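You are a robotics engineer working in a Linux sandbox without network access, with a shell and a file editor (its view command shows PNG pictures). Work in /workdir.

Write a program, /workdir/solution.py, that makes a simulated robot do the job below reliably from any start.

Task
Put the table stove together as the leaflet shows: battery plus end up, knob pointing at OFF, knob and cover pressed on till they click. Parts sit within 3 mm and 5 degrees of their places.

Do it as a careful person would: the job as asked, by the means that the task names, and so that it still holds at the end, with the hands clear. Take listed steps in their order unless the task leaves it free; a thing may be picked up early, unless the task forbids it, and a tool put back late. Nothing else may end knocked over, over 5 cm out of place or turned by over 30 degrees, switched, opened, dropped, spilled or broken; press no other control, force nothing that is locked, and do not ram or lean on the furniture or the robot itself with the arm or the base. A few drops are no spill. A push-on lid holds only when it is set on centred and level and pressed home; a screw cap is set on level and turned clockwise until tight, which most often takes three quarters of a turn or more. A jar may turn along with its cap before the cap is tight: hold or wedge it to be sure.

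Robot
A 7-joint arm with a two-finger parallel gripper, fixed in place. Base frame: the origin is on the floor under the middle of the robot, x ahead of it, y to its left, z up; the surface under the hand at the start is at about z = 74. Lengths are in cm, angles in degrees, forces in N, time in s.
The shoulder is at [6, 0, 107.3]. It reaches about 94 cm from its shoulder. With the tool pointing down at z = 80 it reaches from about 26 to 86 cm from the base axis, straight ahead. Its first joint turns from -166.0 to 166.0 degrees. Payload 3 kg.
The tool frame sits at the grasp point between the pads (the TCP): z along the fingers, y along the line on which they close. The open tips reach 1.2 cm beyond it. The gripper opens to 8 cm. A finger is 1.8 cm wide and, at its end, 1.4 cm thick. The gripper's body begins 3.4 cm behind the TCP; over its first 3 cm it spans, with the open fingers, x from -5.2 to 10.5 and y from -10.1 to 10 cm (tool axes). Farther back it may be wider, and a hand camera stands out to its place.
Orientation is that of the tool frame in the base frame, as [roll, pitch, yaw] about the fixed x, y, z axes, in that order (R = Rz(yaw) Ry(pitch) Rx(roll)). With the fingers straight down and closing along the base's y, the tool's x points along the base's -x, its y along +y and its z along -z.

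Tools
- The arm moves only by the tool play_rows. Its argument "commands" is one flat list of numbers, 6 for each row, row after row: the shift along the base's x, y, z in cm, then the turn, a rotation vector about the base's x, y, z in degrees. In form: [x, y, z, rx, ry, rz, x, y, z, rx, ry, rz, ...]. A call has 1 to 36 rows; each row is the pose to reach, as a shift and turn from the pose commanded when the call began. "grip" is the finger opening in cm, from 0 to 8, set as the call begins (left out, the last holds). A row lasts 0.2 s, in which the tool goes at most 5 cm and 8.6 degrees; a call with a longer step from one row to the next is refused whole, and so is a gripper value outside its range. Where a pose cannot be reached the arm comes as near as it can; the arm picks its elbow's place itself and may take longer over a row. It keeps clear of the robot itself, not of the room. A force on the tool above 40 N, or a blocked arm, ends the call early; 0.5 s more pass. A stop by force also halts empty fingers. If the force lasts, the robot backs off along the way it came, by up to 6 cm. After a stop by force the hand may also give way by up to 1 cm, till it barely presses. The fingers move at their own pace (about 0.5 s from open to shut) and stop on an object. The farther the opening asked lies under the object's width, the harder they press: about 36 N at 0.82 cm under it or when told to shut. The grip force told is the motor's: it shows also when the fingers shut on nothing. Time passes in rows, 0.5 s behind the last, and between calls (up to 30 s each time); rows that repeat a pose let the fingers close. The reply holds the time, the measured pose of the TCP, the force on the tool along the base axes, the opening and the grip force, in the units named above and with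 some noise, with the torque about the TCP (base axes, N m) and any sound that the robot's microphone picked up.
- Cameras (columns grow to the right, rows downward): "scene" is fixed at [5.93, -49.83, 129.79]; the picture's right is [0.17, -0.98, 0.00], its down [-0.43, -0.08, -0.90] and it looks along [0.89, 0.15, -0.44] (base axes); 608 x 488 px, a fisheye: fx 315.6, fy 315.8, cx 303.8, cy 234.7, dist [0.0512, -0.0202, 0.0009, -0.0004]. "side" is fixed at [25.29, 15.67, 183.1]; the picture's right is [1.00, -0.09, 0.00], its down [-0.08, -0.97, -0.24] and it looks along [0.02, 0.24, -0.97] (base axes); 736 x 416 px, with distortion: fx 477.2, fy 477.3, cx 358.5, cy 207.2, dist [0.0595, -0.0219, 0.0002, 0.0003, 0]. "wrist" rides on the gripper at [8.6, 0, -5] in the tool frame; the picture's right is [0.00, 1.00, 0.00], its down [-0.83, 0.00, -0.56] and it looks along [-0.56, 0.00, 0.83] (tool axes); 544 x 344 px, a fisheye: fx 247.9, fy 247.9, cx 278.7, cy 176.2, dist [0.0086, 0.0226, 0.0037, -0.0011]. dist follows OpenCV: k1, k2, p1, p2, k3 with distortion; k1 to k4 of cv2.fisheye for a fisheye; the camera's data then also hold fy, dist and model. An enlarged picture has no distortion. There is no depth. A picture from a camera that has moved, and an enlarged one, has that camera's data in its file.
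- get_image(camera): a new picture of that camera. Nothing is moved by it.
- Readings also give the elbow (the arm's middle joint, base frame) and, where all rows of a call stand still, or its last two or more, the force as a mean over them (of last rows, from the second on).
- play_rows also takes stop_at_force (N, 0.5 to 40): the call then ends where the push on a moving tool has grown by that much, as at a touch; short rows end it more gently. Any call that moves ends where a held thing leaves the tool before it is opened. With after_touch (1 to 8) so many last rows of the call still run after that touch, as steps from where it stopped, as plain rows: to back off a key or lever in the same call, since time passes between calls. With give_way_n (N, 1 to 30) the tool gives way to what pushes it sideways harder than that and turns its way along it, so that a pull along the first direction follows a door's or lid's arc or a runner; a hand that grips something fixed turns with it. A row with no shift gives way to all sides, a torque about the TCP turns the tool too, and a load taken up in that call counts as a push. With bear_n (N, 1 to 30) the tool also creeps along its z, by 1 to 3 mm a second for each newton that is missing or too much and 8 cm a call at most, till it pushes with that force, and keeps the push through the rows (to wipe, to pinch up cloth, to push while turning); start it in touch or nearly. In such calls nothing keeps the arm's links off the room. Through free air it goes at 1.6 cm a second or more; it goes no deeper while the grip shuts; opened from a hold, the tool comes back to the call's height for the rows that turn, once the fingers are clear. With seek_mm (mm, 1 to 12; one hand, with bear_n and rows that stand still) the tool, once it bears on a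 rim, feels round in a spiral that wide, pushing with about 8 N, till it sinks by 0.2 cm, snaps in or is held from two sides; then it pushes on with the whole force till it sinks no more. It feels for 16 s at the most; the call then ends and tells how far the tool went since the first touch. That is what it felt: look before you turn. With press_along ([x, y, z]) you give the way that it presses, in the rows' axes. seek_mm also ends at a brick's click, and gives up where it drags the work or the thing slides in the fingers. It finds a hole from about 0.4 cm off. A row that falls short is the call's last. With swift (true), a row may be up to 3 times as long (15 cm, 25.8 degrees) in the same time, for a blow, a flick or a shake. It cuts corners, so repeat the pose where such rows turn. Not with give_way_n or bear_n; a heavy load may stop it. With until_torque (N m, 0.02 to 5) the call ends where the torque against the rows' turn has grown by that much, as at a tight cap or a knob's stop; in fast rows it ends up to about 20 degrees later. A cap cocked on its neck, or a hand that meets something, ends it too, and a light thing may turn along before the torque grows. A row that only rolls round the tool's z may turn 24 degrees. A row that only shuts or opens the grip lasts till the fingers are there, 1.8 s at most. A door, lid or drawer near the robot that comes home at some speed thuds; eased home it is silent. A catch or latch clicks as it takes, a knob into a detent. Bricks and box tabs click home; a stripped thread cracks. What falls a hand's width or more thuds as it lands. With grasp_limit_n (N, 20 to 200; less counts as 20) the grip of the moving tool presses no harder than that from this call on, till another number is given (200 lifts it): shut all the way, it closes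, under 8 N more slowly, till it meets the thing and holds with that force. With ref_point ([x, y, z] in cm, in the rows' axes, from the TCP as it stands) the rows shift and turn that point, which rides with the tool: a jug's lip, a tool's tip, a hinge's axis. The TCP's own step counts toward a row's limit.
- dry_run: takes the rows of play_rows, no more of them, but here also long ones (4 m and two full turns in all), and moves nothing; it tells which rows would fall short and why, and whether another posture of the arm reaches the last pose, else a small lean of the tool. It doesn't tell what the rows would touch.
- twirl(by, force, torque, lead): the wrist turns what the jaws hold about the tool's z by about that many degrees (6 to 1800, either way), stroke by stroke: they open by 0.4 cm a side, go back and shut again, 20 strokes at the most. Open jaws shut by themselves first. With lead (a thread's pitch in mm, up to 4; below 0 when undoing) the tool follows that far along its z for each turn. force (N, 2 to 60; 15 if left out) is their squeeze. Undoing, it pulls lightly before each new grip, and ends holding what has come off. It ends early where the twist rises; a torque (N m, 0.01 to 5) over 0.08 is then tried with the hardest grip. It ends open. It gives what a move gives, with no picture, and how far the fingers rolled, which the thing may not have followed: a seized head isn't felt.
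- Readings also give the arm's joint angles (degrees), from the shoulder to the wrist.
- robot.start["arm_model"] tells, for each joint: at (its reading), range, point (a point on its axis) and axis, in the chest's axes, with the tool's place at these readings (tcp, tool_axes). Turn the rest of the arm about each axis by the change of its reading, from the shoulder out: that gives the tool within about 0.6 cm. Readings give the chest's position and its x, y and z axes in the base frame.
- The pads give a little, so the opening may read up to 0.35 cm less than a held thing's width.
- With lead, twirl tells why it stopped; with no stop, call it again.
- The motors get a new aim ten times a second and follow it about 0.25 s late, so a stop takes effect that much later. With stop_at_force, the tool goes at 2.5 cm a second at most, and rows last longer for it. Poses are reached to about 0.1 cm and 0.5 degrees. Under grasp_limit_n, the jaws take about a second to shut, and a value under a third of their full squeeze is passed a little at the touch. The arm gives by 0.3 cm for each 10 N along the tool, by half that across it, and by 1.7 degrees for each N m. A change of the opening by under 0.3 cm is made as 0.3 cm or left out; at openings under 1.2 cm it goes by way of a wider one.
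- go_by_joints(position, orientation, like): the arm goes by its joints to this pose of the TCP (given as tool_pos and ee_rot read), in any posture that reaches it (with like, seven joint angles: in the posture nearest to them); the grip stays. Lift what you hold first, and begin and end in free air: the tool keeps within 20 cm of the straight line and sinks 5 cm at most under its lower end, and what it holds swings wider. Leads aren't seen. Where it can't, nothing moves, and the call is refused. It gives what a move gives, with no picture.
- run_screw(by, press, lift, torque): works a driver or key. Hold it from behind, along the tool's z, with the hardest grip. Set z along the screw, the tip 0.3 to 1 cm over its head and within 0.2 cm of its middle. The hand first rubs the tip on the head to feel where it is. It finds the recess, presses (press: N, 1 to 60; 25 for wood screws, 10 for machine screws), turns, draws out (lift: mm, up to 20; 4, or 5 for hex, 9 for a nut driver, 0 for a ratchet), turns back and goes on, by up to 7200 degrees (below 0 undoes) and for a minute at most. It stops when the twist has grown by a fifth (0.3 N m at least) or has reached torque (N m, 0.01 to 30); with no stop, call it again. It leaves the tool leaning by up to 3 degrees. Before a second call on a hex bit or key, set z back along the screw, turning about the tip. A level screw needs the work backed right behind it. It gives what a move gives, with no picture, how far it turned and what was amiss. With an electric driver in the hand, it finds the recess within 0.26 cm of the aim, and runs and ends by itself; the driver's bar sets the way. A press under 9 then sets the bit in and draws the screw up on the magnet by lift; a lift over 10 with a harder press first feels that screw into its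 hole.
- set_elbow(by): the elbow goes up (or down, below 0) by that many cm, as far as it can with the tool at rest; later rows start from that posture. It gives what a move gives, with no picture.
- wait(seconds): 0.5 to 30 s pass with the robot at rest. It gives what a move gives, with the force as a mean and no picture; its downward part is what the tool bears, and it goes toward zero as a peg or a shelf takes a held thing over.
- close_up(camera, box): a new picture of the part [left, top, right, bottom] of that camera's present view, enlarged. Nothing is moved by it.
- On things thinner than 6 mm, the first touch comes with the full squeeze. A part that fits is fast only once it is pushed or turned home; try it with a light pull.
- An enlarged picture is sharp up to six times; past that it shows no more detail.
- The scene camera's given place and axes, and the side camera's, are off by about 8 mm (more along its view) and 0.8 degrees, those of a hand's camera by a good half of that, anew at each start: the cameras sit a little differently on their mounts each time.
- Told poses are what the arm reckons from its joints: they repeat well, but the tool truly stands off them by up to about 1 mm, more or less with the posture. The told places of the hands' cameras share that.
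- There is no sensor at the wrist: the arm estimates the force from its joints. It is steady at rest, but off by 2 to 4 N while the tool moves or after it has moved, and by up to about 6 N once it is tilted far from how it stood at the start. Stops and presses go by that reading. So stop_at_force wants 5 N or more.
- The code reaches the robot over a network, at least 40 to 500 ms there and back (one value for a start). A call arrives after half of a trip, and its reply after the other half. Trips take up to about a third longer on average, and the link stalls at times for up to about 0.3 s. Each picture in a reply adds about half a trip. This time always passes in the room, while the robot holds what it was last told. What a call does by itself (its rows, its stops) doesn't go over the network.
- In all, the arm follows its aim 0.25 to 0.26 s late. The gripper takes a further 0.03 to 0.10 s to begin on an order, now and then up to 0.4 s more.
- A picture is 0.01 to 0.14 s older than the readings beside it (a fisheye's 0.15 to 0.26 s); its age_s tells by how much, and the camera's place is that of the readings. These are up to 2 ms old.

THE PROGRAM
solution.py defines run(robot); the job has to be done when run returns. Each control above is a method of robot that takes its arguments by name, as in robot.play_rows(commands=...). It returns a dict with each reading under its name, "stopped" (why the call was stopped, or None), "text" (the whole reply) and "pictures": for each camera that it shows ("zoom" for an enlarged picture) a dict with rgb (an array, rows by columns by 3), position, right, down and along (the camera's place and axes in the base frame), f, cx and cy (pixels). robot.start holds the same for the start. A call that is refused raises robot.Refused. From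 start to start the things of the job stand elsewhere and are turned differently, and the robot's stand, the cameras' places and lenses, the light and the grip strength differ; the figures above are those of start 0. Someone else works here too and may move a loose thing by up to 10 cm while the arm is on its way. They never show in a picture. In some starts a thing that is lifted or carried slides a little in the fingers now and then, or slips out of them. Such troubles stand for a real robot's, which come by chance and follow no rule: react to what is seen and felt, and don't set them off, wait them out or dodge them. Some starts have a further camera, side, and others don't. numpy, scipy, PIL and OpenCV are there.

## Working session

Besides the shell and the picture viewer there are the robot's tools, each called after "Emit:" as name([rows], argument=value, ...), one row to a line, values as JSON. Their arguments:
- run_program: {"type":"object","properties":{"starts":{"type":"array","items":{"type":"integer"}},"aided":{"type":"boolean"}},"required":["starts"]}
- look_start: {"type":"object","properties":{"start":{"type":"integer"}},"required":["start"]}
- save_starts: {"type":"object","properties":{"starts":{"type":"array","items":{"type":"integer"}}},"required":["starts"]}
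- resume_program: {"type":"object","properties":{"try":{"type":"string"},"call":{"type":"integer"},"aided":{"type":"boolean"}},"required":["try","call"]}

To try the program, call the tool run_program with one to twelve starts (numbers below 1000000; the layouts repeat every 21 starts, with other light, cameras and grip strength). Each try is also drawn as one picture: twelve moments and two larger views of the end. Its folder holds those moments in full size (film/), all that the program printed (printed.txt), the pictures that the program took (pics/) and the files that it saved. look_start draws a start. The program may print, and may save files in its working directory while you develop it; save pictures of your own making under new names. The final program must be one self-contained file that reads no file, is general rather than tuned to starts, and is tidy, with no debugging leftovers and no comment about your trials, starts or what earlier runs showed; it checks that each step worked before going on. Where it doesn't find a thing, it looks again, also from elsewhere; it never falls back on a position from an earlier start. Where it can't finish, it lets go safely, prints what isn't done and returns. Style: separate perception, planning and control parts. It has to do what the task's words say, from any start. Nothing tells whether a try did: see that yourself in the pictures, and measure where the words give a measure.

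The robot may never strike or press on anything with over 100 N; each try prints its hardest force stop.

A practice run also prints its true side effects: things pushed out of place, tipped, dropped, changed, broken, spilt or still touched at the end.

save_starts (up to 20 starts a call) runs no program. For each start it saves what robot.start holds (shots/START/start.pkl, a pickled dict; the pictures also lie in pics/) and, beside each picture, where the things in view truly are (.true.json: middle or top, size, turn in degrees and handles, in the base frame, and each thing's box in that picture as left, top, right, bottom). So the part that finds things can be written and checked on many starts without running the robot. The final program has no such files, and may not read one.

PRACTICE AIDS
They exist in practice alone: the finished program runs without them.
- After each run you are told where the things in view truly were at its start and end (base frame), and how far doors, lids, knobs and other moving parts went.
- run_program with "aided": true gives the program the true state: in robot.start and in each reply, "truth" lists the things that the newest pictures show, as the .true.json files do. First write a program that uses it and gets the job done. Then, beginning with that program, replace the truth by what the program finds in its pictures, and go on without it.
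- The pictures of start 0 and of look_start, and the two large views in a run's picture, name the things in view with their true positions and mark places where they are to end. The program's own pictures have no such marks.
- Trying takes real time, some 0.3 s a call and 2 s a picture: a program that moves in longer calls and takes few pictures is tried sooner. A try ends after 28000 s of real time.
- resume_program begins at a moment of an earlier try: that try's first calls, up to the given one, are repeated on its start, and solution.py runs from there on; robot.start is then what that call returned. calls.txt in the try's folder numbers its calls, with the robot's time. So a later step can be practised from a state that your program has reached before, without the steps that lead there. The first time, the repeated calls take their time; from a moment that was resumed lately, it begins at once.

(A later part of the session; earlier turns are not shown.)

View /workdir/runs/055_start131/film.png

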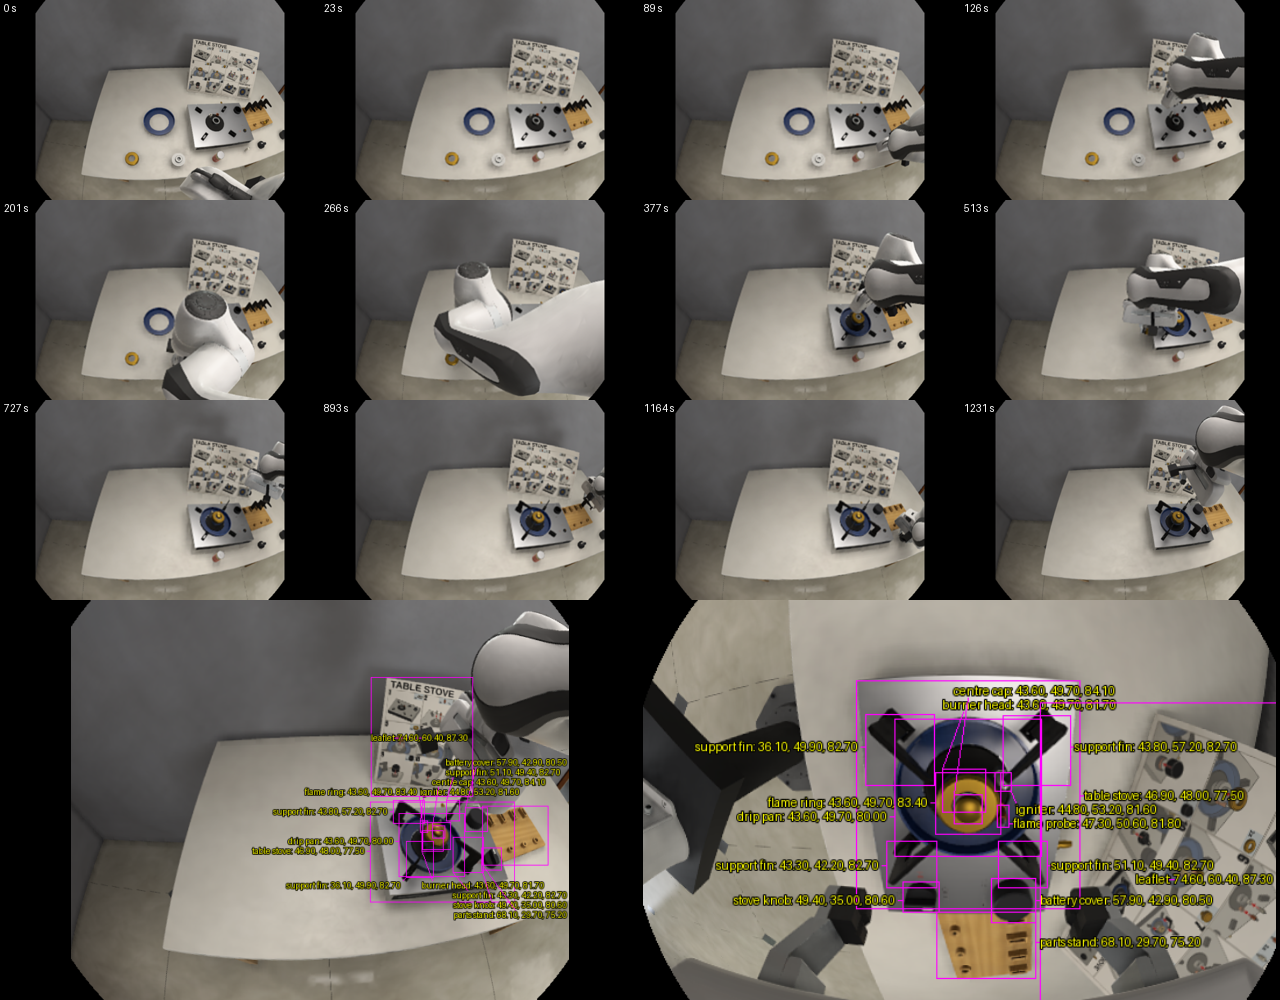

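View /workdir/runs/055_start121/film.png

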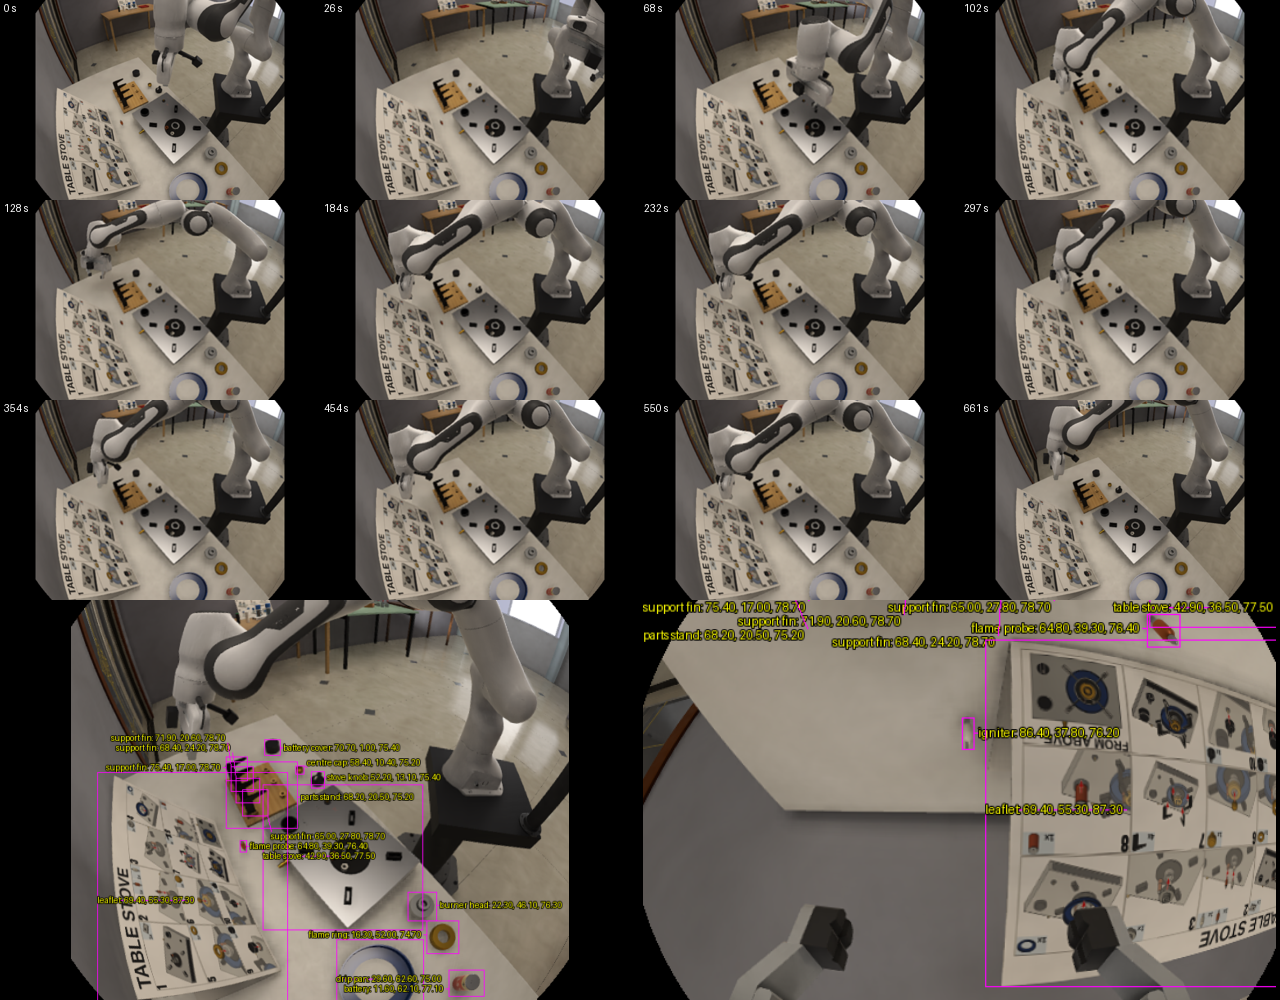

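```bash
cd /workdir/dev; cat t_16b.py; echo ------; cat t_16.py
```

```text
from data import *
np.set_printoptions(precision=2,suppress=True,linewidth=200)
W,P,s=state('040_start58',60)
lf=W.get(LEAFLET); ig=W.get(IGNITER); ig.pose=frame((86.4,37.8,74)); L0=lf.pose
def show(tag):
    o=P.takings(ig,grips_for(ig)) or P.takings(ig,askew_grips(ig))
    print(tag,[(round(c,1),g.width,round(heading_of(p@g.approach)),round(180-lean_of(p@g.approach)),round(norm(turn_between(g.tool,g.approach))),P.kinematics.solve([p@g.approach])[0][0].round()) for c,g,p,op in o[:2]])
lf.pose=L0@frame((-30,0,0)); show('away')
for d in (2,4,6,8,10):
    lf.pose=L0@frame((-d,0,0)); show(f'left {d}')
for d in (2,4,6,8,10):
    lf.pose=L0@frame((0,d,0)); show(f'back {d}')
for a in (6,10,14,18,22):
    lf.pose=L0@frame((-12,0,0),Z*a)@frame((12,0,0)); show(f'turn {a}')
for a in (-6,-10,-14,-18,-22):
    lf.pose=L0@frame((0,12,0),Z*a)@frame((0,-12,0)); show(f'turn {a}')
------
from data import *
np.set_printoptions(precision=2,suppress=True,linewidth=200)
W,P,s=state('040_start58',60)
ig=W.get(IGNITER); lf=W.get(LEAFLET); ig.pose=frame((86.4,37.8,74)); L0=frame((69.4,55.3,74),Z*-47)
cands=[]
for h,w in ((2.9,1.2),(4.1,.24)):
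    C=lattice(range(-180,180,5),range(-80,81,5),range(-40,41,10))
    T=np.array([tool_pose((86.4,37.8,74+h),a,b)@frame(turn=X*c)@frame(-Z*.6) for a,b,c in C])
    ok=(P.room_gaps(T,2.)>0.2).all(1); C,T=C[ok],T[ok]
    ok=P.reach_costs(T)<NO_WAY; C,T=C[ok],T[ok]; print(h,len(T))
    cands+=[(h,c,t) for c,t in zip(C,T) if P.hand_gaps(t,2.,W.without(ig,lf)).min()>.2]
print(len(cands))
def show(tag):
    res=[(P.hand_gaps(t,2.,[lf])[1:].min(initial=9)+1,h,c) for h,c,t in cands]
    print(tag,[(round(float(r[0]),1),r[1],r[2].tolist()) for r in [max(res,key=lambda r:r[0]),max((r for r in res if r[2][2]==0),key=lambda r:r[0])]])
lf.pose=L0; show('as is')
for d in (4.5,): lf.pose=L0@frame((-d,0,0)); show(f'left {d}')
for d in (4.5,9): lf.pose=L0@frame((0,d,0)); show(f'back {d}')
for a in (10,15,20): lf.pose=L0@frame((-12,0,0),Z*a)@frame((12,0,0)); show(f'turn {a}')
```

```bash
cd /workdir/dev; cat data.py; (timeout 250 python t_16.py > ../tmp/a.txt 2>&1 &) ; timeout 280 python t_16b.py; sleep 5; cat ../tmp/a.txt
```

```text
from util import *
import os,time
for f in sorted(glob.glob('/workdir/dev/src/*.py')): exec(compile(open(f).read(),f,'exec'))
Sighting.agrees = lambda s, pose, slack=1.2: ((abs(s.targets - s.places(pose)[:, None]) < slack) & (s.trust > 0.1)).any(1)
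M0=frame((8.6,0,-5)); M0[:3,:3]=Rotation.from_matrix([[0,-.8268,-.5625],[1,0,0],[0,-.5625,.8268]]).as_matrix()
RUNS=['010_start0']+[f'011_start{s}' for s in range(22,32)]+[f'012_start{s}' for s in range(32,42)]
def toolof(e):
    T=np.eye(4); T[:3,:3]=Rotation.from_euler('xyz',e['ee_rot'],degrees=True).as_matrix(); T[:3,3]=e['tool_pos']; return T
def viewof(e,M=M0): return View(pic(e),toolof(e),e['gripper_width'],M)
class Data:
    def __init__(s,i):
        s.run=RUNS[i]; s.L=[e for e in load(s.run) if 'pic' in e]; s.T=pickle.load(open(f'/workdir/runs/{s.run}/truth.pkl','rb')); s.t={t['name']:t for t in s.T}
        s.start=pickle.load(open(f'/workdir/runs/{s.run}/start.pkl','rb'))
        f=f'/workdir/tmp/mount{i}.npy'; s.M=np.load(f) if os.path.exists(f) else M0
    def views(s,*tags,M=None): return [viewof(e,s.M if M is None else M) for e in s.L if e['tag'] in tags]
    def pose(s,name):
        t=s.t[name]; p=frame((*t['centre'][:2],t['foot_top_z'][0]),Z*t['yaw'])
        if name=='table stove': p=p@frame((-3.5,-1.3,5))
        if name=='parts stand': p=p@frame(turn=-90*Z)
        if name=='stove knob': p=p@frame(turn=90*Z)
        return p
def overlay(s,pose,scale=1,gamma=.65,im=None):
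    if im is None:
        im=(255*(s.view.bytes[...,::-1]/255)**gamma).astype(np.uint8); im=cv2.resize(im,None,fx=scale,fy=scale,interpolation=cv2.INTER_CUBIC)
    if not len(s.points): return im
    s.match(pose,3); ok=s.agrees(pose)
    for u,o in zip(s.outline(pose)[0],ok): cv2.circle(im,tuple(np.round(((u+.5)*scale-.5)*8).astype(int).tolist()),6,(0,255,0) if o else (0,0,255),-1,cv2.LINE_AA,3)
    return im
KINDS={'igniter':IGNITER,'flame probe':PROBE,'burner head':HEAD,'drip pan':PAN,'flame ring':RING,'centre cap':CAP,'battery':BATTERY,'battery cover':COVER,'stove knob':KNOB,'parts stand':STAND,'table stove':STOVE,'leaflet':LEAFLET}
SHAPES={s.name:s for s in list(KINDS.values())+[FIN]}
def looks(run):
    L=[]
    with open(sorted(glob.glob(f'/workdir/runs/{run}*/looks.pkl'),key=len)[0],'rb') as f:
        while True:
            try: L.append(pickle.load(f))
            except EOFError: break
    return L
def lviews(l,M=None): return [View(dict(rgb=cv2.imdecode(v['png'],1),f=v['f'],cx=v['cx'],cy=v['cy']),v['tool'],v['opening'],v['mount'] if M is None else M) for v in l['views']]
def lscreens(l): return [Thing(SHAPES[n],p) for n,p in l['screens']]
def state(run,n):
    with open(sorted(glob.glob(f'/workdir/runs/{run}*/states.pkl'),key=len)[0],'rb') as f:
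        while (s:=pickle.load(f))['n']<n: pass
    W=World(Table(*s['table']),[Thing(SHAPES[a],p) for a,p in s['things']]); W.doubtful=[W.things[i] for i in s['doubtful']]; W.held=s['held'] and W.things[s['held']]
    return W,Planner(Kinematics(pickle.load(open('/workdir/runs/010_start0/start.pkl','rb'))),W),s
def fallen(run,n):
    l=[l for l in looks(run) if l['fn']=='find_part' and l['n']<=n][-1]; W,P,s=state(run,l['n']-1)
    if not W.doubtful: W,P,s=state(run,l['n']-7)
    part=next(t for t in W.doubtful if t.shape.name==l['name']); part.pose=l['found'][0][1]; W.doubtful=[]
    return W,P,part,next(st for i,st in enumerate(STEPS) if i not in s['fitted'])
def survey_views(run):
    import json
    d=f'/workdir/runs/{run}/pics'; F=sorted(glob.glob(d+'/*_zoom.json'))[:19]; L=looks(run); l=L[0]
    def P(f): return dict(json.load(open(f)),rgb=cv2.imread(f[:-4]+'png')[...,::-1])
    M=l['views'][0]['mount']; V=[]
    for f in F[1:]:
        p=P(f); V.append(View(p,told_mount(p,np.eye(4))@inverse(M),7.99,M))
    return V[::3],[v for i,v in enumerate(V) if i%3],L[1]
away [(np.float64(6.6), 0.24, 180, 40, 0, array([  27.,   84.,   -1.,   33.,  -33.,   30., -129.]))]
left 2 []
left 4 []
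left 6 []
left 8 []
left 10 []
back 2 []
back 4 []
back 6 []
back 8 []
back 10 []
turn 6 []
turn 10 []
turn 14 []
turn 18 []
turn 22 []
turn -6 []
turn -10 []
turn -14 []
turn -18 []
turn -22 []
2.9 0
4.1 124
124
as is [(0.0, 4.1, [-180, -35, 10]), (0.0, 4.1, [-175, -35, 0])]
left 4.5 [(1.3, 4.1, [140, -10, 30]), (0.0, 4.1, [-175, -35, 0])]
back 4.5 [(0.3, 4.1, [105, 15, 30]), (0.0, 4.1, [-175, -35, 0])]
back 9 [(1.8, 4.1, [105, 10, 30]), (0.8, 4.1, [-155, -35, 0])]
turn 10 [(0.2, 4.1, [105, 10, 30]), (0.0, 4.1, [-175, -35, 0])]
turn 15 [(0.9, 4.1, [105, 10, 30]), (0.0, 4.1, [-175, -35, 0])]
turn 20 [(3.1, 4.1, [105, 15, 30]), (1.3, 4.1, [-155, -35, 0])]
```

```bash
cd /workdir/dev; cat src/20_models.py src/50_kinematics.py
```

```text
# ======================================================================================
# The shapes of the things and of the hand
# ======================================================================================

TABLE = 74.0
PLATE = 5.0
BOARD = 1.0
SPARK_SOCKET, PROBE_SOCKET = (-1.763, 3.315, 0), (1.763, 3.315, 0)
WELL, STEM = (14.72, 5.81, 0), (14.72, -5.81, 0)
SLOTS = [frame(turn=Z * angle) @ frame(X * 9.62, Z * 180) for angle in (45, 135, 225, 315)]
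HOLDERS = [frame((-4.815, y, BOARD)) for y in (-7.5, -2.5, 2.5, 7.5)]


def socket(outer, mouth, bore, floor, top, at=(0, 0, 0)):
    return Lathe([(bore, floor), (outer, floor), (outer, top), (mouth, top), (bore, top - mouth + bore)], at)


def slot(height, pose):
    return block((-1.66, 1.66), (-0.7, 0.7), (0, height), pose)


def turned(*outline):
    return [Lathe(outline)]


def leaflet_shape():
    sheet = frame((0, -9.7, 0.4), X * 59)
    columns, rows = np.linspace(-20.1, 20.1, 5), np.linspace(0.8, 27.1, 4)
    lines = [((x, rows[0], 0), (x, rows[-1], 0)) for x in (-21, *columns, 21)]
    lines += [((-20.1, y, 0), (20.1, y, 0)) for y in (0, *rows)]
    easel = Prism([(-9.65, 0), (9.65, 0), (6.1, 26.5), (-9.65, 0.4)], (-21, 21), frame(turn=Z * 90))
    return Shape("leaflet", "white", [Wires(apply(sheet, lines))], [easel])


# The stove's frame lies on its plate under the burner, x towards the knob, y the way of OFF.
BURNER_BASE = Shape("burner base", "black", [
    Lathe([(0, 0), (4.6, 0), (4.6, 0.15), (4.4, 0.4), (0, 0.4)]),
    socket(1.7, 1.33, 1.14, 0.4, 2.0),
])
STOVE = Shape("stove", "grey", [
    block((-11.5, 18.5), (-11, 11), (-4.2, 0)),
    *BURNER_BASE.solids,
    socket(0.68, 0.475, 0.345, 0.4, 1.8, SPARK_SOCKET),
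    socket(0.68, 0.475, 0.345, 0.4, 1.8, PROBE_SOCKET),
    Lathe([(1.72, 0), (2.1, 0), (2.1, 1.28), (2.026, 1.405), (1.856, 1.405), (1.72, 1.21)], WELL),
    Lathe([(0, 0), (0.9, 0), (0.9, 0.19), (0.3, 0.19), (0.3, 1.14), (0.2, 1.295), (0, 1.295)], STEM),
    *(slot(1.58, pose) for pose in SLOTS),
], [block((7.1, 8.5), (11, 13.6), (-3, -1))])
STAND = Shape("parts stand", "wood", [
    block((-7.5, 7.5), (-10, 10), (0, BOARD)),
    socket(0.876, 0.5, 0.36, BOARD, 2.26, (5.23, -6, 0)),
    socket(0.876, 0.5, 0.36, BOARD, 2.26, (5.23, 0, 0)),
    socket(1.1, 0.74, 0.6, BOARD, 1.85, (5.23, 6, 0)),
    *(slot(1.4, pose) for pose in HOLDERS),
])
LEAFLET = leaflet_shape()

IGNITER = Shape("igniter", "white", turned(
    (0, 0), (0.2, 0), (0.3, 0.105), (0.3, 1.41), (0.6, 1.41), (0.6, 3.35), (0.575, 3.44), (0.4, 3.7),
    (0.12, 3.7), (0.12, 4.5), (0, 4.5)))
PROBE = Shape("flame probe", "copper", turned(
    (0, 0), (0.2, 0), (0.3, 0.105), (0.3, 1.41), (0.6, 1.41), (0.6, 3.35), (0.575, 3.44), (0.4, 3.7),
    (0.3, 3.7), (0.3, 4.38), (0.1, 4.8), (0, 4.8)))
HEAD = Shape("burner head", "grey", turned(
    (0, 0), (0.94, 0), (1.075, 0.125), (1.075, 1.6), (1.8, 1.6), (2.7, 2.095), (2.7, 3.4), (1.4, 3.4),
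    (1.4, 4.45), (1.25, 4.6), (0.72, 4.6), (0.596, 4.477), (0.596, 3.4), (0, 3.4)))
PAN = Shape("drip pan", "blue", turned(
    (4.73, 0), (7.0, 0), (7.445, 0.6), (7.445, 2), (7.14, 2), (7.14, 0.6), (7.04, 0.3), (4.69, 0.3)))
RING = Shape("flame ring", "brass", turned((1.46, 0.15), (1.6, 0), (2.9, 0), (2.9, 1.0), (2.6, 1.3), (1.46, 1.3)))
CAP = Shape("centre cap", "brass", turned(
    (0, 0), (0.45, 0), (0.525, 0.08), (0.525, 1.19), (1.2, 1.19), (1.2, 2.07), (0.6, 2.3), (0, 2.35)))
FIN = Shape("support fin", "black", [Cutout(
    [(1.2, 5.6), (5.4, 6.5), (5.4, 7.2), (1.2, 7.4), (-0.6, 7.4), (-1.2, 6.8), (-1.2, 0), (1.2, 0)], 0.5, 0.05)])
BATTERY = Shape("battery", "red", turned(
    (0, 0), (1.55, 0), (1.65, 0.1), (1.65, 5.9), (1.55, 6.0), (0.45, 6.0), (0.45, 6.15), (0, 6.15)))
COVER = Shape("battery cover", "black", turned(
    (2.15, 0.15), (2.29, 0), (2.5, 0), (2.5, 2.7), (2.3, 2.9), (0, 2.9), (0, 2.55), (2.15, 2.55)))
KNOB = Shape("knob", "black", [
    Lathe([(0, 0), (2, 0), (2, 1.2), (0, 1.2)]),
    Cutout(rectangle((-2, 2), (0.8, 2.8)), 1.08, 0.2),
    block((0.4, 1.71), (-0.16, 0.16), (2.8, 2.84)),
], [block((-1.9, 1.9), (-0.44, 0.44), (1.2, 2.7))])

# The ways in which each part may be tipped when it rests on something flat.
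TIPS = {shape: np.outer(leans, X) for shape, leans in {
    IGNITER: (0, 90), PROBE: (0, 90), HEAD: (0, 50.5, 90, 140, 180), PAN: (0,), RING: (0, 90, 180),
    CAP: (0, 59, 90, 159, 180), BATTERY: (0, 90, 180), COVER: (0, 90, 180), KNOB: (0, 131, -131, 180),
}.items()}
TIPS[FIN] = np.vstack([np.outer((90, -90), X), np.outer((0, 57, -90, 180), Y)])

# Where the weight of each part acts.
WEIGHTS = {
    IGNITER: Z * 2.3, PROBE: Z * 2.4, HEAD: Z * 2.55, PAN: Z * 0.6, RING: Z * 0.63,
    CAP: Z * 1.5, FIN: X * 0.7 + Z * 4.3, BATTERY: Z * 3.0, COVER: Z * 1.75, KNOB: Z * 1.35,
}


def is_round(shape):
    return all(isinstance(solid, Lathe) for solid in shape.solids)


def resting(shape, tip):
    """The pose of a tipped shape that lies on the plane z = 0 with its middle over the origin."""
    pose = frame(turn=tip) @ frame(-shape.middle)
    return raised(pose, -apply(pose, shape.skin(0.2))[:, 2].min())


@lru_cache(maxsize=64)
def hand_boxes(opening):
    """Boxes round the hand as (x, y, z) ranges in the tool's frame, the two fingertips first."""
    half = opening / 2
    fingers = [((-0.9, 0.9), (half, half + 1.45), (-0.7, 1.2)), ((-1.1, 1.1), (half + 0.3, half + 2.65), (-3.4, -0.7))]
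    return np.array([(x, sorted(np.multiply(y, side)), z) for x, y, z in fingers for side in (1, -1)] + [
        ((-2.1, 2.1), (-10.2, 10.2), (-5.0, -3.4)),
        ((-3.2, 3.2), (-11.5, 11.5), (-15, -5.0)),
        ((-5.3, 0), (-1.7, 1.7), (-9, -4.9)),
        ((7.2, 10.8), (-2.2, 2.2), (-9, -4.6)),
        ((0, 8), (-2.2, 2.2), (-11, -7)),
        ((-5, 5), (-5, 5), (-22, -10.5)),
    ])


@lru_cache(maxsize=64)
def hand_corners(opening):
    return np.array([lattice(*box) for box in hand_boxes(opening)])


@lru_cache(maxsize=64)
def hand_skin(opening):
    return np.vstack([block(*box).skin(1.5) for box in hand_boxes(opening)])


@lru_cache(maxsize=64)
def hand_shape(opening):
    """What the hand hides; the outline of a held part still shows between the pads."""
    return Shape("hand", "grey", [block(*box) for box in hand_boxes(opening + 0.15)[:5]])


def pad_shape(opening):
    """The sharp edges of the finger pads."""
    near, far, upper, lower = 0.88, -0.88, -0.56, 0.985
    lines = np.array([
        ((near, 0, upper), (near, 0.95, upper)), ((near, 0.05, lower), (near, 0.97, lower)),
        ((near, 0.97, upper), (near, 1.0, lower)), ((far, 0.1, upper), (far, 0.85, upper)),
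        ((near, 0.87, upper), (far, 0.87, upper))]) + Y * opening / 2
    return Shape("pads", "black", [Wires(lines), Wires(lines * (1, -1, 1))])


# ======================================================================================
# Planning, part 1: what the arm can reach
# ======================================================================================


def tool_pose(place, heading, pitch=0.0):
    """Fingers down with the camera looking towards heading; a pitch below 0 raises the camera."""
    return frame(place, Z * (heading + 180)) @ frame(turn=Y * pitch) @ frame(turn=X * 180)


def heading_of(tools):
    return np.degrees(np.arctan2(-tools[..., 0, 1], tools[..., 1, 1]))


class Kinematics:
    """The arm's joints, with the elbow kept up."""

    def __init__(self, start):
        model, chest = start["arm_model"], np.array(start["chest position"])
        self.zero = np.array(model["at"])
        self.limits = np.array(model["range"]).T
        self.points = np.array(model["point"]) + chest
        self.axes = unit(np.array(model["axis"]))
        self.tool = frame(np.array(model["tcp"]) + chest)
        self.tool[:3, :3] = Rotation.from_matrix(np.array(model["tool_axes"]).T).as_matrix()
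        self.shoulder = self.points[0]

    def azimuth(self, places):
        return bearing((np.asarray(places) - self.shoulder).T)

    def radius(self, places):
        return norm((np.asarray(places) - self.shoulder)[..., :2], axis=-1)

    def place(self, azimuth, radius, height):
        return self.shoulder * (1, 1, 0) + heading_vector(azimuth) * radius + Z * height

    def roll(self, tools):
        """About what the last joint reads at these tool poses."""
        middle = self.limits[:, 6].mean()
        return middle + wrap(self.azimuth(tools[..., :3, 3]) - heading_of(tools) - middle)

    def forward(self, joints):
        """Tool poses, joint axes and joint places for rows of joint angles."""
        chain = np.tile(np.eye(4), (len(joints), 1, 1))
        axes, points = [], []
        for axis, point, turns in zip(self.axes, self.points, (joints - self.zero).T):
            axes.append(chain[:, :3, :3] @ axis)
            points.append(chain[:, :3, :3] @ point + chain[:, :3, 3])
            link = np.tile(np.eye(4), (len(joints), 1, 1))
            link[:, :3, :3] = Rotation.from_rotvec(turns[:, None] * axis, degrees=True).as_matrix()
            link[:, :3, 3] = point - link[:, :3, :3] @ point
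            chain = chain @ link
        return chain @ self.tool, np.stack(axes, 1), np.stack(points, 1)

    def solve(self, tools):
        """Joint angles for a stack of tool poses, and their room to the limits (below 0: no way)."""
        tools = np.asarray(tools)
        far = (self.radius(tools[:, :3, 3]) - 50) / 30
        joints = np.array([0, 15, 0, 125, 0, 40, 0]) + far[:, None] * (0, 35, 0, -55, 0, 15, 0)
        joints[:, 0], joints[:, 6] = self.azimuth(tools[:, :3, 3]), self.roll(tools)
        ease = np.array([1, 1, 0.15, 1, 1, 1, 1])
        for damping in np.geomspace(0.1, 1e-4, 16):
            reached, axes, points = self.forward(joints)
            twist = Rotation.from_matrix(tools[:, :3, :3] @ reached[:, :3, :3].transpose(0, 2, 1))
            miss = np.hstack([(tools[:, :3, 3] - reached[:, :3, 3]) / 30, twist.as_rotvec()])
            effect = np.dstack([np.cross(axes, reached[:, None, :3, 3] - points) / 30, axes]) * ease[:, None]
            gram = effect.transpose(0, 2, 1) @ effect + damping * np.eye(6)
            step = (effect @ np.linalg.solve(gram, miss[..., None]))[..., 0] * ease
            joints = np.clip(joints + np.degrees(step).clip(-30, 30), *self.limits)
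        room = np.minimum(joints - self.limits[0] - (0, 0, 0, 14, 0, 0, 0), self.limits[1] - joints).min(1)
        return joints, np.where(norm(miss, axis=1) < 0.004, room, -1.0)
```

```bash
cd /workdir/dev; cat src/55_steps.py src/60_planner.py
```

```text
# ======================================================================================
# Planning, part 2: the leaflet's steps and the ways to hold each part
# ======================================================================================


@dataclass(eq=False)
class Step:
    """A part and its seat in the frame of a base; it enters the seat depth above its end."""

    shape: Shape
    seat: np.ndarray
    depth: float
    pressed: bool = False
    clicks: bool = False
    topples: bool = False
    base: Shape = STOVE


STEPS = [
    Step(IGNITER, raised(frame(SPARK_SOCKET), 0.4), 1.4),
    Step(PROBE, raised(frame(PROBE_SOCKET), 0.4), 1.4),
    Step(HEAD, frame(Z * 0.4), 1.6),
    Step(PAN, frame(), 0.4),
    Step(RING, frame(Z * 3.8), 1.2),
    Step(CAP, frame(Z * 3.8), 1.2, pressed=True),
    *(Step(FIN, pose, 1.58, topples=True) for pose in SLOTS),
    Step(BATTERY, raised(frame(WELL), -3.8), 5.2, pressed=True),
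    Step(COVER, frame(WELL), 1.4, pressed=True, clicks=True),
    Step(KNOB, raised(frame(STEM, Z * 90), 0.2), 1.1, pressed=True, clicks=True),
]

# All seats that a part can stand on, for instance to be gripped anew.
SEATS = STEPS + [Step(FIN, pose, 1.4, base=STAND) for pose in HOLDERS]
SEATS += [replace(step, seat=step.seat @ frame(turn=Z * 180)) for step in SEATS if step.shape is FIN]


def spread_for(width, play):
    """The opening that leaves play at each side of a part."""
    return float(np.clip(width + 2 * play, 1.5, 8))


@dataclass(eq=False)
class Grip:
    """The tool's pose in the frame of a part, the part's width there, and what speaks against it.

    For a shallow grip the fingertips go on down till they touch what the part lies on.
    A hand that comes askew, by a motion given in its own frame, turns the part as it closes.
    """

    tool: np.ndarray
    width: float
    cost: float
    shallow: bool = False
    skew: np.ndarray = field(default_factory=frame)

    @property
    def approach(self):
        return self.tool @ self.skew

    def opening(self, play):
        return spread_for(self.width, play + norm(turn_between(self.tool, self.approach)) / 45)


def grips(tips, width, cost=0.0, at=(0, 0), headings=(0,)):
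    """Grips from above at several pitches, with the fingertips reaching down to the height tips."""
    found = []
    for pitch in range(-40, 31, 10):
        height = tips + 1.2 * np.cos(np.radians(pitch)) + 0.9 * abs(np.sin(np.radians(pitch)))
        found += [Grip(tool_pose((*at, height), heading, pitch), width, cost + abs(pitch) / 25)
                  for heading in headings]
    return found


GRIPS = {
    IGNITER: grips(1.75, 1.2) + grips(3.85, 0.24, 4),
    PROBE: grips(1.75, 1.2) + grips(3.8, 0.6, 4),
    HEAD: grips(1.9, 5.4) + grips(3.55, 2.8, 2),
    PAN: grips(0.8, 0.3, 0, (7.29, 0), (90, -90)) + grips(1.15, 0.3, 1, (7.29, 0), (90, -90)),
    RING: grips(0.25, 5.8),
    CAP: grips(1.42, 2.4),
    FIN: grips(5.55, 6.6, 0, (2.1, 0), (90, -90)) + grips(5.0, 0.5, 8, (0.3, 0), (0, 180)),
    BATTERY: grips(4.6, 3.3),
    COVER: grips(0.9, 5.0),
    KNOB: grips(0.25, 4.0, headings=range(0, 360, 15)),
}

# Where a fallen part can be pinched: a point, the closing line (None: any diameter), width and cost.
# A pinch on a taper is risky, as the part may shoot out of it.
RISKY = 50
PINCHES = {
    IGNITER: [(Z * 2.4, None, 1.2, 0), (Z * 2.9, None, 1.2, 0.3), (Z * 2.25, Z, 4.5, 4)],
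    PROBE: [(Z * 2.4, None, 1.2, 0), (Z * 2.9, None, 1.2, 0.3), (Z * 2.4, Z, 4.8, 4)],
    HEAD: [(Z * 2.75, None, 5.4, 0), (Z * 4.1, None, 2.8, 2), (Z * 0.7, None, 2.15, 2), (Z * 2.3, Z, 4.6, 4)],
    PAN: [],
    RING: [(Z * 0.55, None, 5.8, 0)],
    CAP: [(Z * 1.65, None, 2.4, 0), (Z * 0.5, None, 1.05, 2), (Z * 1.18, Z, 2.35, 4)],
    FIN: [((0, 0, 4.4), X, 2.4, 0), ((2.1, 0, 6.65), X, 6.6, 1.5), ((0, 0, 2.5), X, 2.4, 1), ((0, 0, 0.9), X, 2.4, 2),
          ((0.3, 0, 3.7), Z, 7.4, 3), ((3, 0, 6.7), Z, 1.4, RISKY), ((4.5, 0, 6.8), Z, 1.05, RISKY + 4),
          ((0, 0, 6.5), Y, 0.5, 4), ((4.3, 0, 6.9), Y, 0.5, 4), ((0, 0, 3.5), Y, 0.5, 4), ((0, 0, 0.9), Y, 0.5, 4)],
    BATTERY: [(Z * 4.0, None, 3.3, 0), (Z * 5.0, None, 3.3, 0.5), (Z * 2.5, None, 3.3, 0), (Z * 1.2, None, 3.3, 0.5),
              (Z * 3.07, Z, 6.15, 4)],
    COVER: [(Z * 1.8, None, 5.0, 0)],
    KNOB: [(Z * 0.65, None, 4.0, 0), (Z * 1.8, X, 4.0, 0.5), (Z * 2.1, Y, 0.94, 2)],
}
PAD = lattice(np.linspace(-0.9, 0.9, 37), [0], np.linspace(-0.6, 1.2, 37))
SPINS = [frame(turn=Z * angle) for angle in range(0, 360, 15)]
PITCHED = np.array([tool_pose((0, 0, 0), 0, pitch) for pitch in range(-180, 180)])


def equivalents(shape, pose):
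    """The poses in which a part looks as it does in this one."""
    return np.array([pose @ spin for spin in SPINS] if is_round(shape) else [pose])


def way_out(tool):
    """The steepest direction in which open fingers can leave a part."""
    return unit(Z - tool[..., :3, 1] * tool[..., 2:3, 1])


def grips_for(part):
    """The usual grips, and for a part that is not upright those that suit the way it lies."""
    found = list(GRIPS[part.shape])
    if not is_round(part.shape) and 2 < lean_of(part.pose) <= 12:
        slants = np.degrees([np.arcsin((part.pose @ grip.tool)[2, 1]) for grip in found])
        found += [replace(grip, skew=frame(turn=X * slant), cost=grip.cost + 5) for grip, slant in zip(found, slants)]
    for point, line, width, cost in PINCHES[part.shape] if lean_of(part.pose) > 12 else ():
        line = unit(np.cross(part.pose[:3, 2] + X * 1e-6, Z)) if line is None else part.pose[:3, :3] @ line
        up = unit(Z - line * line[2])
        for side, pitch, depth in lattice((1, -1), range(-60, 46, 5), (1.2, 0.8, 0.48, 0)) if up[2] > 0.7 else ():
            tool = np.eye(4)
            tool[:3, :3] = np.column_stack([np.cross(up, line * side), line * side, -up])
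            tool = tool @ frame(turn=-Y * pitch)
            pad = apply(tool, PAD)
            spot = pad[abs(pad @ up - (pad @ up).min() - depth) < 0.06].mean(0)
            tool = inverse(part.pose) @ shifted(tool, apply(part.pose, point) - spot)
            found.append(Grip(tool, width, cost + 0.4 / max(depth, 0.16) + (pitch / 45) ** 2, depth == 0))
    return found


def askew_grips(part):
    """Grips for a tight place: at a slant for a part that stands, with a twist for one that lies."""
    if lean_of(part.pose) <= 12:
        return [replace(grip, tool=frame(turn=Z * spin) @ grip.tool, skew=frame(turn=X * slant),
                        cost=grip.cost + abs(slant) / 10)
                for grip in GRIPS[part.shape] if is_round(part.shape) and grip.cost < 2
                for spin, slant in lattice((0, 5, 10), span(20, 10))]
    found = []
    for grip in grips_for(part):
        up = (part.pose @ grip.tool)[2, :3]
        found += [replace(grip, skew=frame(Z, up * twist) @ frame(-Z), cost=grip.cost + abs(twist) / 8)
                  for twist in (-36, -24, -12, 12, 24, 36) if grip.width < 3.5 and up[2] < -0.85]
    return found


def tumbles(shape, poses):
    """How a part tumbles when it is let go on the table in each of a full circle of poses, a degree apart.

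    Returns for each the lean at which it is likely to come to rest, and how far its weight sinks.
    """
    heights = (poses[:, 2, :3] @ (WEIGHTS[shape] - shape.hull).T).max(1)
    rests = heights <= np.minimum(np.roll(heights, 1), np.roll(heights, -1))
    around = (np.arange(360)[:, None] + np.arange(-180, 180)) % 360
    level = heights[around[:, 178:183]].max(1, keepdims=True)
    valleys = np.cumsum(heights[around] > level, axis=1)
    reached = rests[around] & (valleys == valleys[:, 180:181])
    leans = (lean_of(poses)[around] * reached).max(1)
    return leans[around[:, 176:185]].mean(1), heights - np.where(reached, heights[around], level).min(1)


def offset_from(part, seat):
    """How far a part's foot or middle is from where it would be on its seat, and how far it is turned."""
    pose = inverse(seat) @ part.pose
    distance = max(norm(apply(pose, point) - point) for point in (np.zeros(3), part.shape.middle))
    return distance, lean_of(pose) if is_round(part.shape) else norm(turn_between(np.eye(4), pose))


# ======================================================================================
# Planning, part 3: grasps, view points and ways that keep clear of everything
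# ======================================================================================

LEAST_GAPS = np.array([0.07] * 2 + [0.2] * 2 + [0.25] * 6)
EASY_GAPS = np.array([0.5] * 2 + [1.0] * 2 + [2.5] * 6)
NO_WAY = 1000.0
HOVER = 8.0


class Setback(Exception):
    """Something did not go as planned; the step may be tried again."""


class Impasse(Exception):
    """The job cannot be finished."""


@dataclass
class Landing:
    """The pose that a held part is to take, on a step's seat or on the table.

    The fingers open to opening when the part is short of that pose.
    """

    pose: np.ndarray
    opening: float
    short: float = 0.0
    step: Step = None


class Planner:
    def __init__(self, kinematics, world):
        self.kinematics, self.world = kinematics, world
        self.forget_setbacks()

    def forget_setbacks(self):
        """Till a step is done, failed tool poses are shunned, a bump makes wary and many setbacks make daring."""
        self.shunned, self.wary, self.setbacks = [], False, 0

    def room_gap(self, points):
        """How far points are from the table top, the wall and the robot's own column."""
        gaps = np.minimum(points[..., 2] - TABLE, self.kinematics.radius(points) - 12)
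        table = self.world.table
        return np.minimum(gaps, table.half[0] - 1.5 - apply(inverse(table.pose), points)[..., 0]) if table else gaps

    def room_gaps(self, tools, opening):
        """For each tool pose the gap between each box of the hand and the room."""
        corners = np.einsum("tij,bcj->tbci", tools[:, :3, :3], hand_corners(opening))
        return self.room_gap(corners + tools[:, None, None, :3, 3]).min(2)

    def hand_gaps(self, tool, opening, things):
        """The gap at each box of the hand: a row for the room and one for each thing close by."""
        boxes, back = hand_boxes(opening), inverse(tool)
        middles, halves = boxes.mean(2), np.ptp(boxes, axis=2) / 2
        corners = apply(tool, hand_corners(opening))
        rows = [self.room_gap(corners).min(1)]
        low, high = corners.min((0, 1)) - 3, corners.max((0, 1)) + 3
        for thing in things:
            if norm(thing.middle - np.clip(thing.middle, low, high)) < thing.shape.reach:
                skin = thing.skin(1.0 if thing.shape is LEAFLET else 0.45)
                skin = apply(back, skin[skin[:, 2] > low[2]])
                skin = skin[(abs(skin - (2.7, 0, -10)) < (11, 14.5, 14)).all(1)].astype(np.float32)
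                if len(skin):
                    beyond = np.maximum(abs(skin[:, None] - np.float32(middles)) - np.float32(halves), 0)
                    rows.append(np.sqrt(np.einsum("ijk,ijk->ij", beyond, beyond).min(0)) - (thing.shape is LEAFLET))
        return np.array(rows)

    def has_room(self, tool, opening, part):
        """Whether the hand is clear of everything but the part."""
        return (self.hand_gaps(tool, opening, self.world.without(part)) >= LEAST_GAPS).all()

    def reach_costs(self, tools):
        """What speaks against each tool pose on the part of the arm's joints and links."""
        joints, room = self.kinematics.solve(tools)
        _, axes, places = self.kinematics.forward(joints)
        knuckles = places[:, 5:6] + axes[:, 5:6] * [[-6], [6]]
        links = np.concatenate([np.linspace(places[:, 3], places[:, 5], 6, axis=1), knuckles], 1)
        free = self.room_gap(links[:, 4:]).min(1) > 7
        skins = np.vstack([thing.skin(2.0) for thing in self.world.without(self.world.held)])
        free &= KDTree(skins).query(links, distance_upper_bound=9)[0].min(1) > 8
        folded = np.maximum(joints[:, 3] - 144, 0) / 8 + np.maximum(5 - joints[:, 5], 0) / 8
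        return np.where(free & (room > 3), 3 * np.maximum(1 - room / 25, 0) ** 2 + folded ** 2, NO_WAY)

    def best_station(self, tools, opening, things, biases=0.0, bound=NO_WAY):
        """Of poses for the tool to come down to, the cost and the number of the best one under bound."""
        costs = 8 * abs(tools[:, 2, 1]) + abs(self.kinematics.roll(tools) + 20) / 400 + biases
        costs += [5.0 * sum(is_near(tool, other, 3, 18) for other in self.shunned) ** 2 for tool in tools]
        costs[(tools[:, 2, 2] > -0.2) | (abs(tools[:, 2, 1]) > 0.72)] = NO_WAY
        costs[(self.room_gaps(tools, opening) < LEAST_GAPS).any(1)] = NO_WAY
        hovers, some, best = tools.copy(), costs < bound, (bound, None)
        hovers[:, :3, 3] += way_out(tools) * HOVER
        if some.any():
            costs[some] += self.reach_costs(np.concatenate([tools[some], hovers[some]])).reshape(2, -1).max(0)
        for number in np.argsort(costs):
            crowding = 0.0
            for share in (0, 0.25, 0.55, 1):
                if costs[number] + crowding < best[0]:
                    gaps = self.hand_gaps(blend(tools[number], hovers[number], share), opening, things)
                    squeeze = (np.maximum(1 - gaps / EASY_GAPS, 0) ** 3).max(1).sum() * 3
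                    crowding = max(crowding, squeeze if (gaps >= LEAST_GAPS).all() else NO_WAY)
            if costs[number] + crowding < best[0]:
                best = costs[number] + crowding, number
        return best

    def seat(self, step):
        return self.world.get(step.base).pose @ step.seat

    def free_seats(self, part, reach=np.inf):
        """The seats within reach of a part on which no other part of its kind stands."""
        twins = [other.pose for other in self.world.certain(part).things if other.shape is part.shape]
        poses = {step: self.seat(step) for step in SEATS if step.shape is part.shape}
        return [step for step, pose in poses.items() if not any(is_near(twin, pose, 1, 181) for twin in twins)
                and norm((apply(pose, part.shape.middle) - part.middle)[:2]) < reach]

    def seating(self, part, grip, steps, bound=NO_WAY):
        """The cost of bringing a held part to one of some seats, and how to (None if there is no way under bound)."""
        others, best = self.world.without(part), (bound, None)
        for step, short, play in product(steps, (0, 0.35, 0.7, 1.6, 2.6), (0.45, 0.2)):
            extra, opening = 6 * short / step.depth + 2 * (play < 0.3), spread_for(grip.width, play)
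            if short <= max(step.depth - 0.45, 0) and extra < best[0]:
                poses = equivalents(part.shape, self.seat(step))
                tools = raised(poses @ grip.tool, short + 0.1)
                cost, number = self.best_station(tools, opening, others, extra, best[0])
                if number is not None:
                    best = cost, Landing(poses[number], opening, short, step)
        return best

    def prospects(self, part, poses):
        """What speaks against each of some resting poses, turned about the vertical, for a grip from the part's top."""
        steep = [grip for grip in grips_for(replace(part, pose=poses[0])) if grip.tool[2, 2] < -0.55]
        tools, costs = np.array([grip.tool for grip in steep]), np.array([grip.cost for grip in steep])
        opening, others = np.median([grip.opening(0.4) for grip in steep]), self.world.without(part)
        return [self.best_station(pose @ tools, opening, others, costs, 20)[0] for pose in poses]

    def parking(self, part, grip, place, bound=NO_WAY):
        """Like seating, for setting a part down at a place on the table, upright or at least easy to take."""
        held, tools = inverse(grip.tool), PITCHED.copy()
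        poses = tools @ held
        leans, falls = tumbles(part.shape, poses)
        tools[:, :2, 3] -= (poses @ (*part.shape.middle, 1))[:, :2]
        tools[:, 2, 3] -= (poses[:, 2, :3] @ part.shape.hull.T).min(1) + poses[:, 2, 3]
        some, opening = slice(100, 235, 3), spread_for(grip.width, 0.9)
        tools = np.array([shifted(spin @ tools[some], place) for spin in SPINS[::2]])
        biases, others = (leans / 6 + 3 * falls)[some], self.world.without(part)
        number = self.best_station(raised(np.concatenate(tools), 0.1), opening, others, np.tile(biases, 12), bound)[1]
        if number is None:
            return bound, None
        tools, bias = tools[:, number % len(biases)], biases[number % len(biases)]
        biases = np.add(bias, self.prospects(part, tools @ held))
        cost, number = self.best_station(raised(tools, 0.1), opening, others, biases, bound)
        return cost, None if number is None else Landing(tools[number] @ held, opening)

    def free_place(self, part):
        """A place on the table with much room round it, well within reach and not far from the part."""
        places = self.world.table.places(2.0, 8)
        taken = KDTree(np.vstack([thing.skin(1.0)[:, :2] for thing in self.world.without(part)]))
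        worth = np.minimum(taken.query(places[:, :2])[0], 17) + np.minimum(self.world.table.inset(places), 14)
        worth -= np.maximum(abs(self.kinematics.radius(places) - 52) - 10, 0) / 2
        return places[(worth - norm(places - part.middle, axis=1) / 25).argmax()]

    def destinations(self, part, step):
        """Where a part may go and what that detour costs: to its own seat, or for a better grip elsewhere."""
        return [(0, self.seating, [step]), (25, self.seating, self.free_seats(part)),
                (35, self.parking, self.free_place(part))]

    def landing(self, part, grip, step):
        """Where to take a held part, or None."""
        best = NO_WAY, None
        for detour, plan, goal in self.destinations(part, step):
            if detour < best[0]:
                cost, landing = plan(part, grip, goal, best[0] - detour)
                best = (cost + detour, landing) if landing else best
        return best[1]

    def takings(self, part, choices):
        """For each of the grips that there is room for: its cost, itself, the part's matching pose, the opening."""
        poses, options = equivalents(part.shape, part.pose), []
        for grip in (grip for grip in choices if grip.cost < RISKY or self.setbacks > 4):
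            best, tools = (NO_WAY,), poses @ grip.approach
            for play, extra in ((0.9, 0), (0.4, 1), (0.2, 3)):
                opening = grip.opening(play)
                cost, number = self.best_station(tools, opening, self.world.things, extra + grip.cost, best[0])
                if number is not None:
                    best = cost, grip, poses[number], opening
            if best[0] < NO_WAY:
                options.append(best)
        return sorted(options, key=lambda option: option[0])

    def grasp(self, part, step):
        """The grip, the part's matching pose and the opening that serve best to bring it on its way, or None."""
        options = self.takings(part, grips_for(part)) or self.takings(part, askew_grips(part))
        best = NO_WAY, None
        for detour, plan, goal in self.destinations(part, step):
            for cost, *option in options:
                if cost + detour < best[0]:
                    more, landing = plan(part, option[0], goal, best[0] - cost - detour)
                    best = (cost + detour + more, option) if landing else best
        return best[1]

    def touching(self, part, spots, biases=0.0):
        """A tool pose in which the shut fingers stand on one of some spots on a part."""
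        choices = grips(0, 0, headings=range(0, 360, 15))
        tools = np.array([shifted(grip.tool, spot) for spot in spots for grip in choices])
        biases = np.add.outer(np.zeros(len(spots)) + biases, [2 * grip.cost for grip in choices]).ravel()
        number = self.best_station(tools, 0, self.world.without(part), biases)[1]
        if number is None:
            raise Setback(f"there is no room for the fingers at the {part.shape.name}")
        return tools[number]

    def dragging(self, part):
        """Two tool poses between which the shut fingers, standing on a part, draw it into the open."""
        skin, others, weight = part.skin(0.45), self.world.without(part), apply(part.pose, WEIGHTS[part.shape])
        points = [weight, *(weight + share * (point - weight) for point in thinned(skin, 7) for share in (0.5, 0.9))]
        spots = np.array([skin[(skin[:, 2] - norm((skin - point)[:, :2], axis=1) / 2).argmax()] for point in points])
        start = self.touching(part, spots, norm(spots - weight, axis=1))
        walls = np.vstack([thing.skin(0.6) for thing in others])
        walls, options = KDTree(walls[walls[:, 2] > skin[:, 2].min() + 0.15, :2]), []
        for way in circle(1, 0, 0.26)[1]:
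            shifts = way * np.arange(9)[:, None]
            gaps = walls.query((skin + shifts[:, None])[..., :2], distance_upper_bound=8)[0].clip(0, 8)
            levels = self.world.supported(weight + 1.3 * shifts)[:, 2]
            for shift, gap, level in zip(shifts[1:], gaps[1:], levels[1:]):
                falls = level != levels[0] or self.world.table.inset(weight + shift) < 5
                bumps = gap.min() < min(gaps[0].min(), 0.6)
                if falls or bumps or not self.has_room(shifted(start, shift), 0, part):
                    break
                options.append((gap.mean() - self.reach_costs([shifted(start, shift)])[0], shifted(start, shift)))
        if not options:
            raise Setback(f"there is no room to take the {part.shape.name}")
        return start, best_first(options)[0][1]

    def unloading(self, part, tool):
        """The tool's pose, moved to a free place and as far down as the hand can go."""
        place = self.free_place(part)
        goal = frame(turn=Z * (self.kinematics.azimuth(place) - self.kinematics.azimuth(tool[:3, 3]))) @ tool
        goal[:3, 3] = place
        return raised(goal, 0.3 - self.room_gaps(goal[None], 8).min())

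    def view_point(self, points, distance, mount, earlier):
        """A tool pose from which the camera sees the points, from another side than the earlier views."""
        target, tools, biases = points.mean(0), [], []
        things = self.world.without(self.world.held)
        for extra, swing, pitch in lattice((0, 8, 16), span(160, 20), (-25, -10, 10, 25)):
            tool = tool_pose((0, 0, 0), self.kinematics.azimuth(target) + swing, pitch)
            tools.append(shifted(tool, target - apply(tool @ mount, Z * (distance + extra))))
            apart = min([norm((tool @ mount)[:3, 2] - unit(target - view.eye)) for view in earlier], default=1)
            biases.append(extra / 8 + abs(swing) / 90 + abs(pitch + 10) / 30 + 10 * max(0.55 - apart, 0))
        costs, best = self.reach_costs(np.array(tools)) + biases, (NO_WAY, None)
        for number in np.argsort(costs):
            if costs[number] < best[0] and self.hand_gaps(tools[number], 8, things).min() > 2.5:
                eye = (tools[number] @ mount)[:3, 3]
                cost = costs[number] + 6 * np.any([thing.hides(points, eye) for thing in things], axis=0).mean()
                best = (cost, tools[number]) if cost < best[0] else best
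        if best[1] is None:
            raise Setback("there is no place to look from")
        return best[1]

    def hub(self, pose, height):
        """A tool pose between the robot and the given one, where the hand has room to turn."""
        return tool_pose(self.kinematics.place(self.kinematics.azimuth(pose[:3, 3]), 46, height), heading_of(pose))

    def route(self, start, end, opening):
        """The way to end, if need be by way of places where the hand has room to turn."""
        body = hand_skin(round(opening, 1))
        if self.world.held:
            body = np.vstack([body, apply(inverse(start), self.world.held.skin(0.6))])
        for stops in ([start, end], [start, self.hub(start, TABLE + 25), self.hub(end, TABLE + 25), end]):
            legs = [self.way(*ends, body, opening) for ends in zip(stops, stops[1:])]
            if all(leg is not None for leg in legs):
                return np.concatenate(legs)
        raise Setback("there is no clear way")

    def way(self, start, end, body, opening):
        """Tool poses up from start and across to end, or to above end where things close by are tall.

        A part is carried low and away from the table's edges. The empty hand, which goes fast,
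        stays over everything that someone might have pushed into its way.
        """
        load = self.world.held
        things = self.world.without(load)
        under = Relief(things, 2)
        around = Relief([thing for thing in things if thing.shape is not LEAFLET], 12)
        aside = unit(np.cross(Z, (end - start)[:3, 3])) * min(norm((end - start)[:2, 3]) / 25, 1)
        options = []
        for bow in span(20, 5):
            tools = self.crossing(start, end, TABLE, bow * aside)
            tools[:, 2, 3] = 0
            points = [apply(tool, body) for tool in tools]
            heights = np.array([(under.at(some) - some[:, 2]).max() for some in points])
            if not load or self.wary:
                hang = np.array([-some[:, 2].min() for some in points])
                heights = np.maximum(heights, np.maximum(around.at(tools[:, :3, 3]), TABLE + 4) + hang)
            heights = np.array([start[2, 3], *(heights + 1.5), end[2, 3]])
            heights = np.max([heights[:-2], heights[1:-1], heights[2:]], axis=0)
            tools[:, 2, 3] = np.minimum(np.maximum.accumulate(heights), np.maximum.accumulate(heights[::-1])[::-1])
            brink = np.maximum(1 - self.world.table.inset(tools[:, :3, 3]) / 15, 0).mean() if load else 0
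            if self.room_gaps(tools[1:], opening).min() > 0.2:
                options.append((-tools[:, 2, 3].mean() - abs(bow) / 8 - 12 * brink, tools))
        for _, tools in best_first(options):
            if (self.reach_costs(tools)[2:] < NO_WAY).all():
                return tools
        return None

    def crossing(self, start, end, height, bow):
        """Poses from over start to over end, no lower than height, bulging sideways by bow."""
        kinematics, ends = self.kinematics, np.array([start, end])
        rolls, places = kinematics.roll(ends), np.maximum(ends[:, :3, 3], (-np.inf, -np.inf, height))
        leans = [frame(turn=-Z * heading_of(pose)) @ pose for pose in ends]
        length, turn = norm(places[1] - places[0]) + norm(bow), max(np.ptp(rolls), norm(turn_between(*leans)))
        tools = []
        for share in np.linspace(0, 1, int(max(length / 2.5, turn / 6)) + 2):
            place = places[0] + share * (places[1] - places[0]) + 4 * share * (1 - share) * bow
            heading = kinematics.azimuth(place) - rolls[0] - share * (rolls[1] - rolls[0])
            tools.append(frame(turn=Z * heading) @ blend(*leans, share))
            tools[-1][:3, 3] = place
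        return np.array(tools)
```

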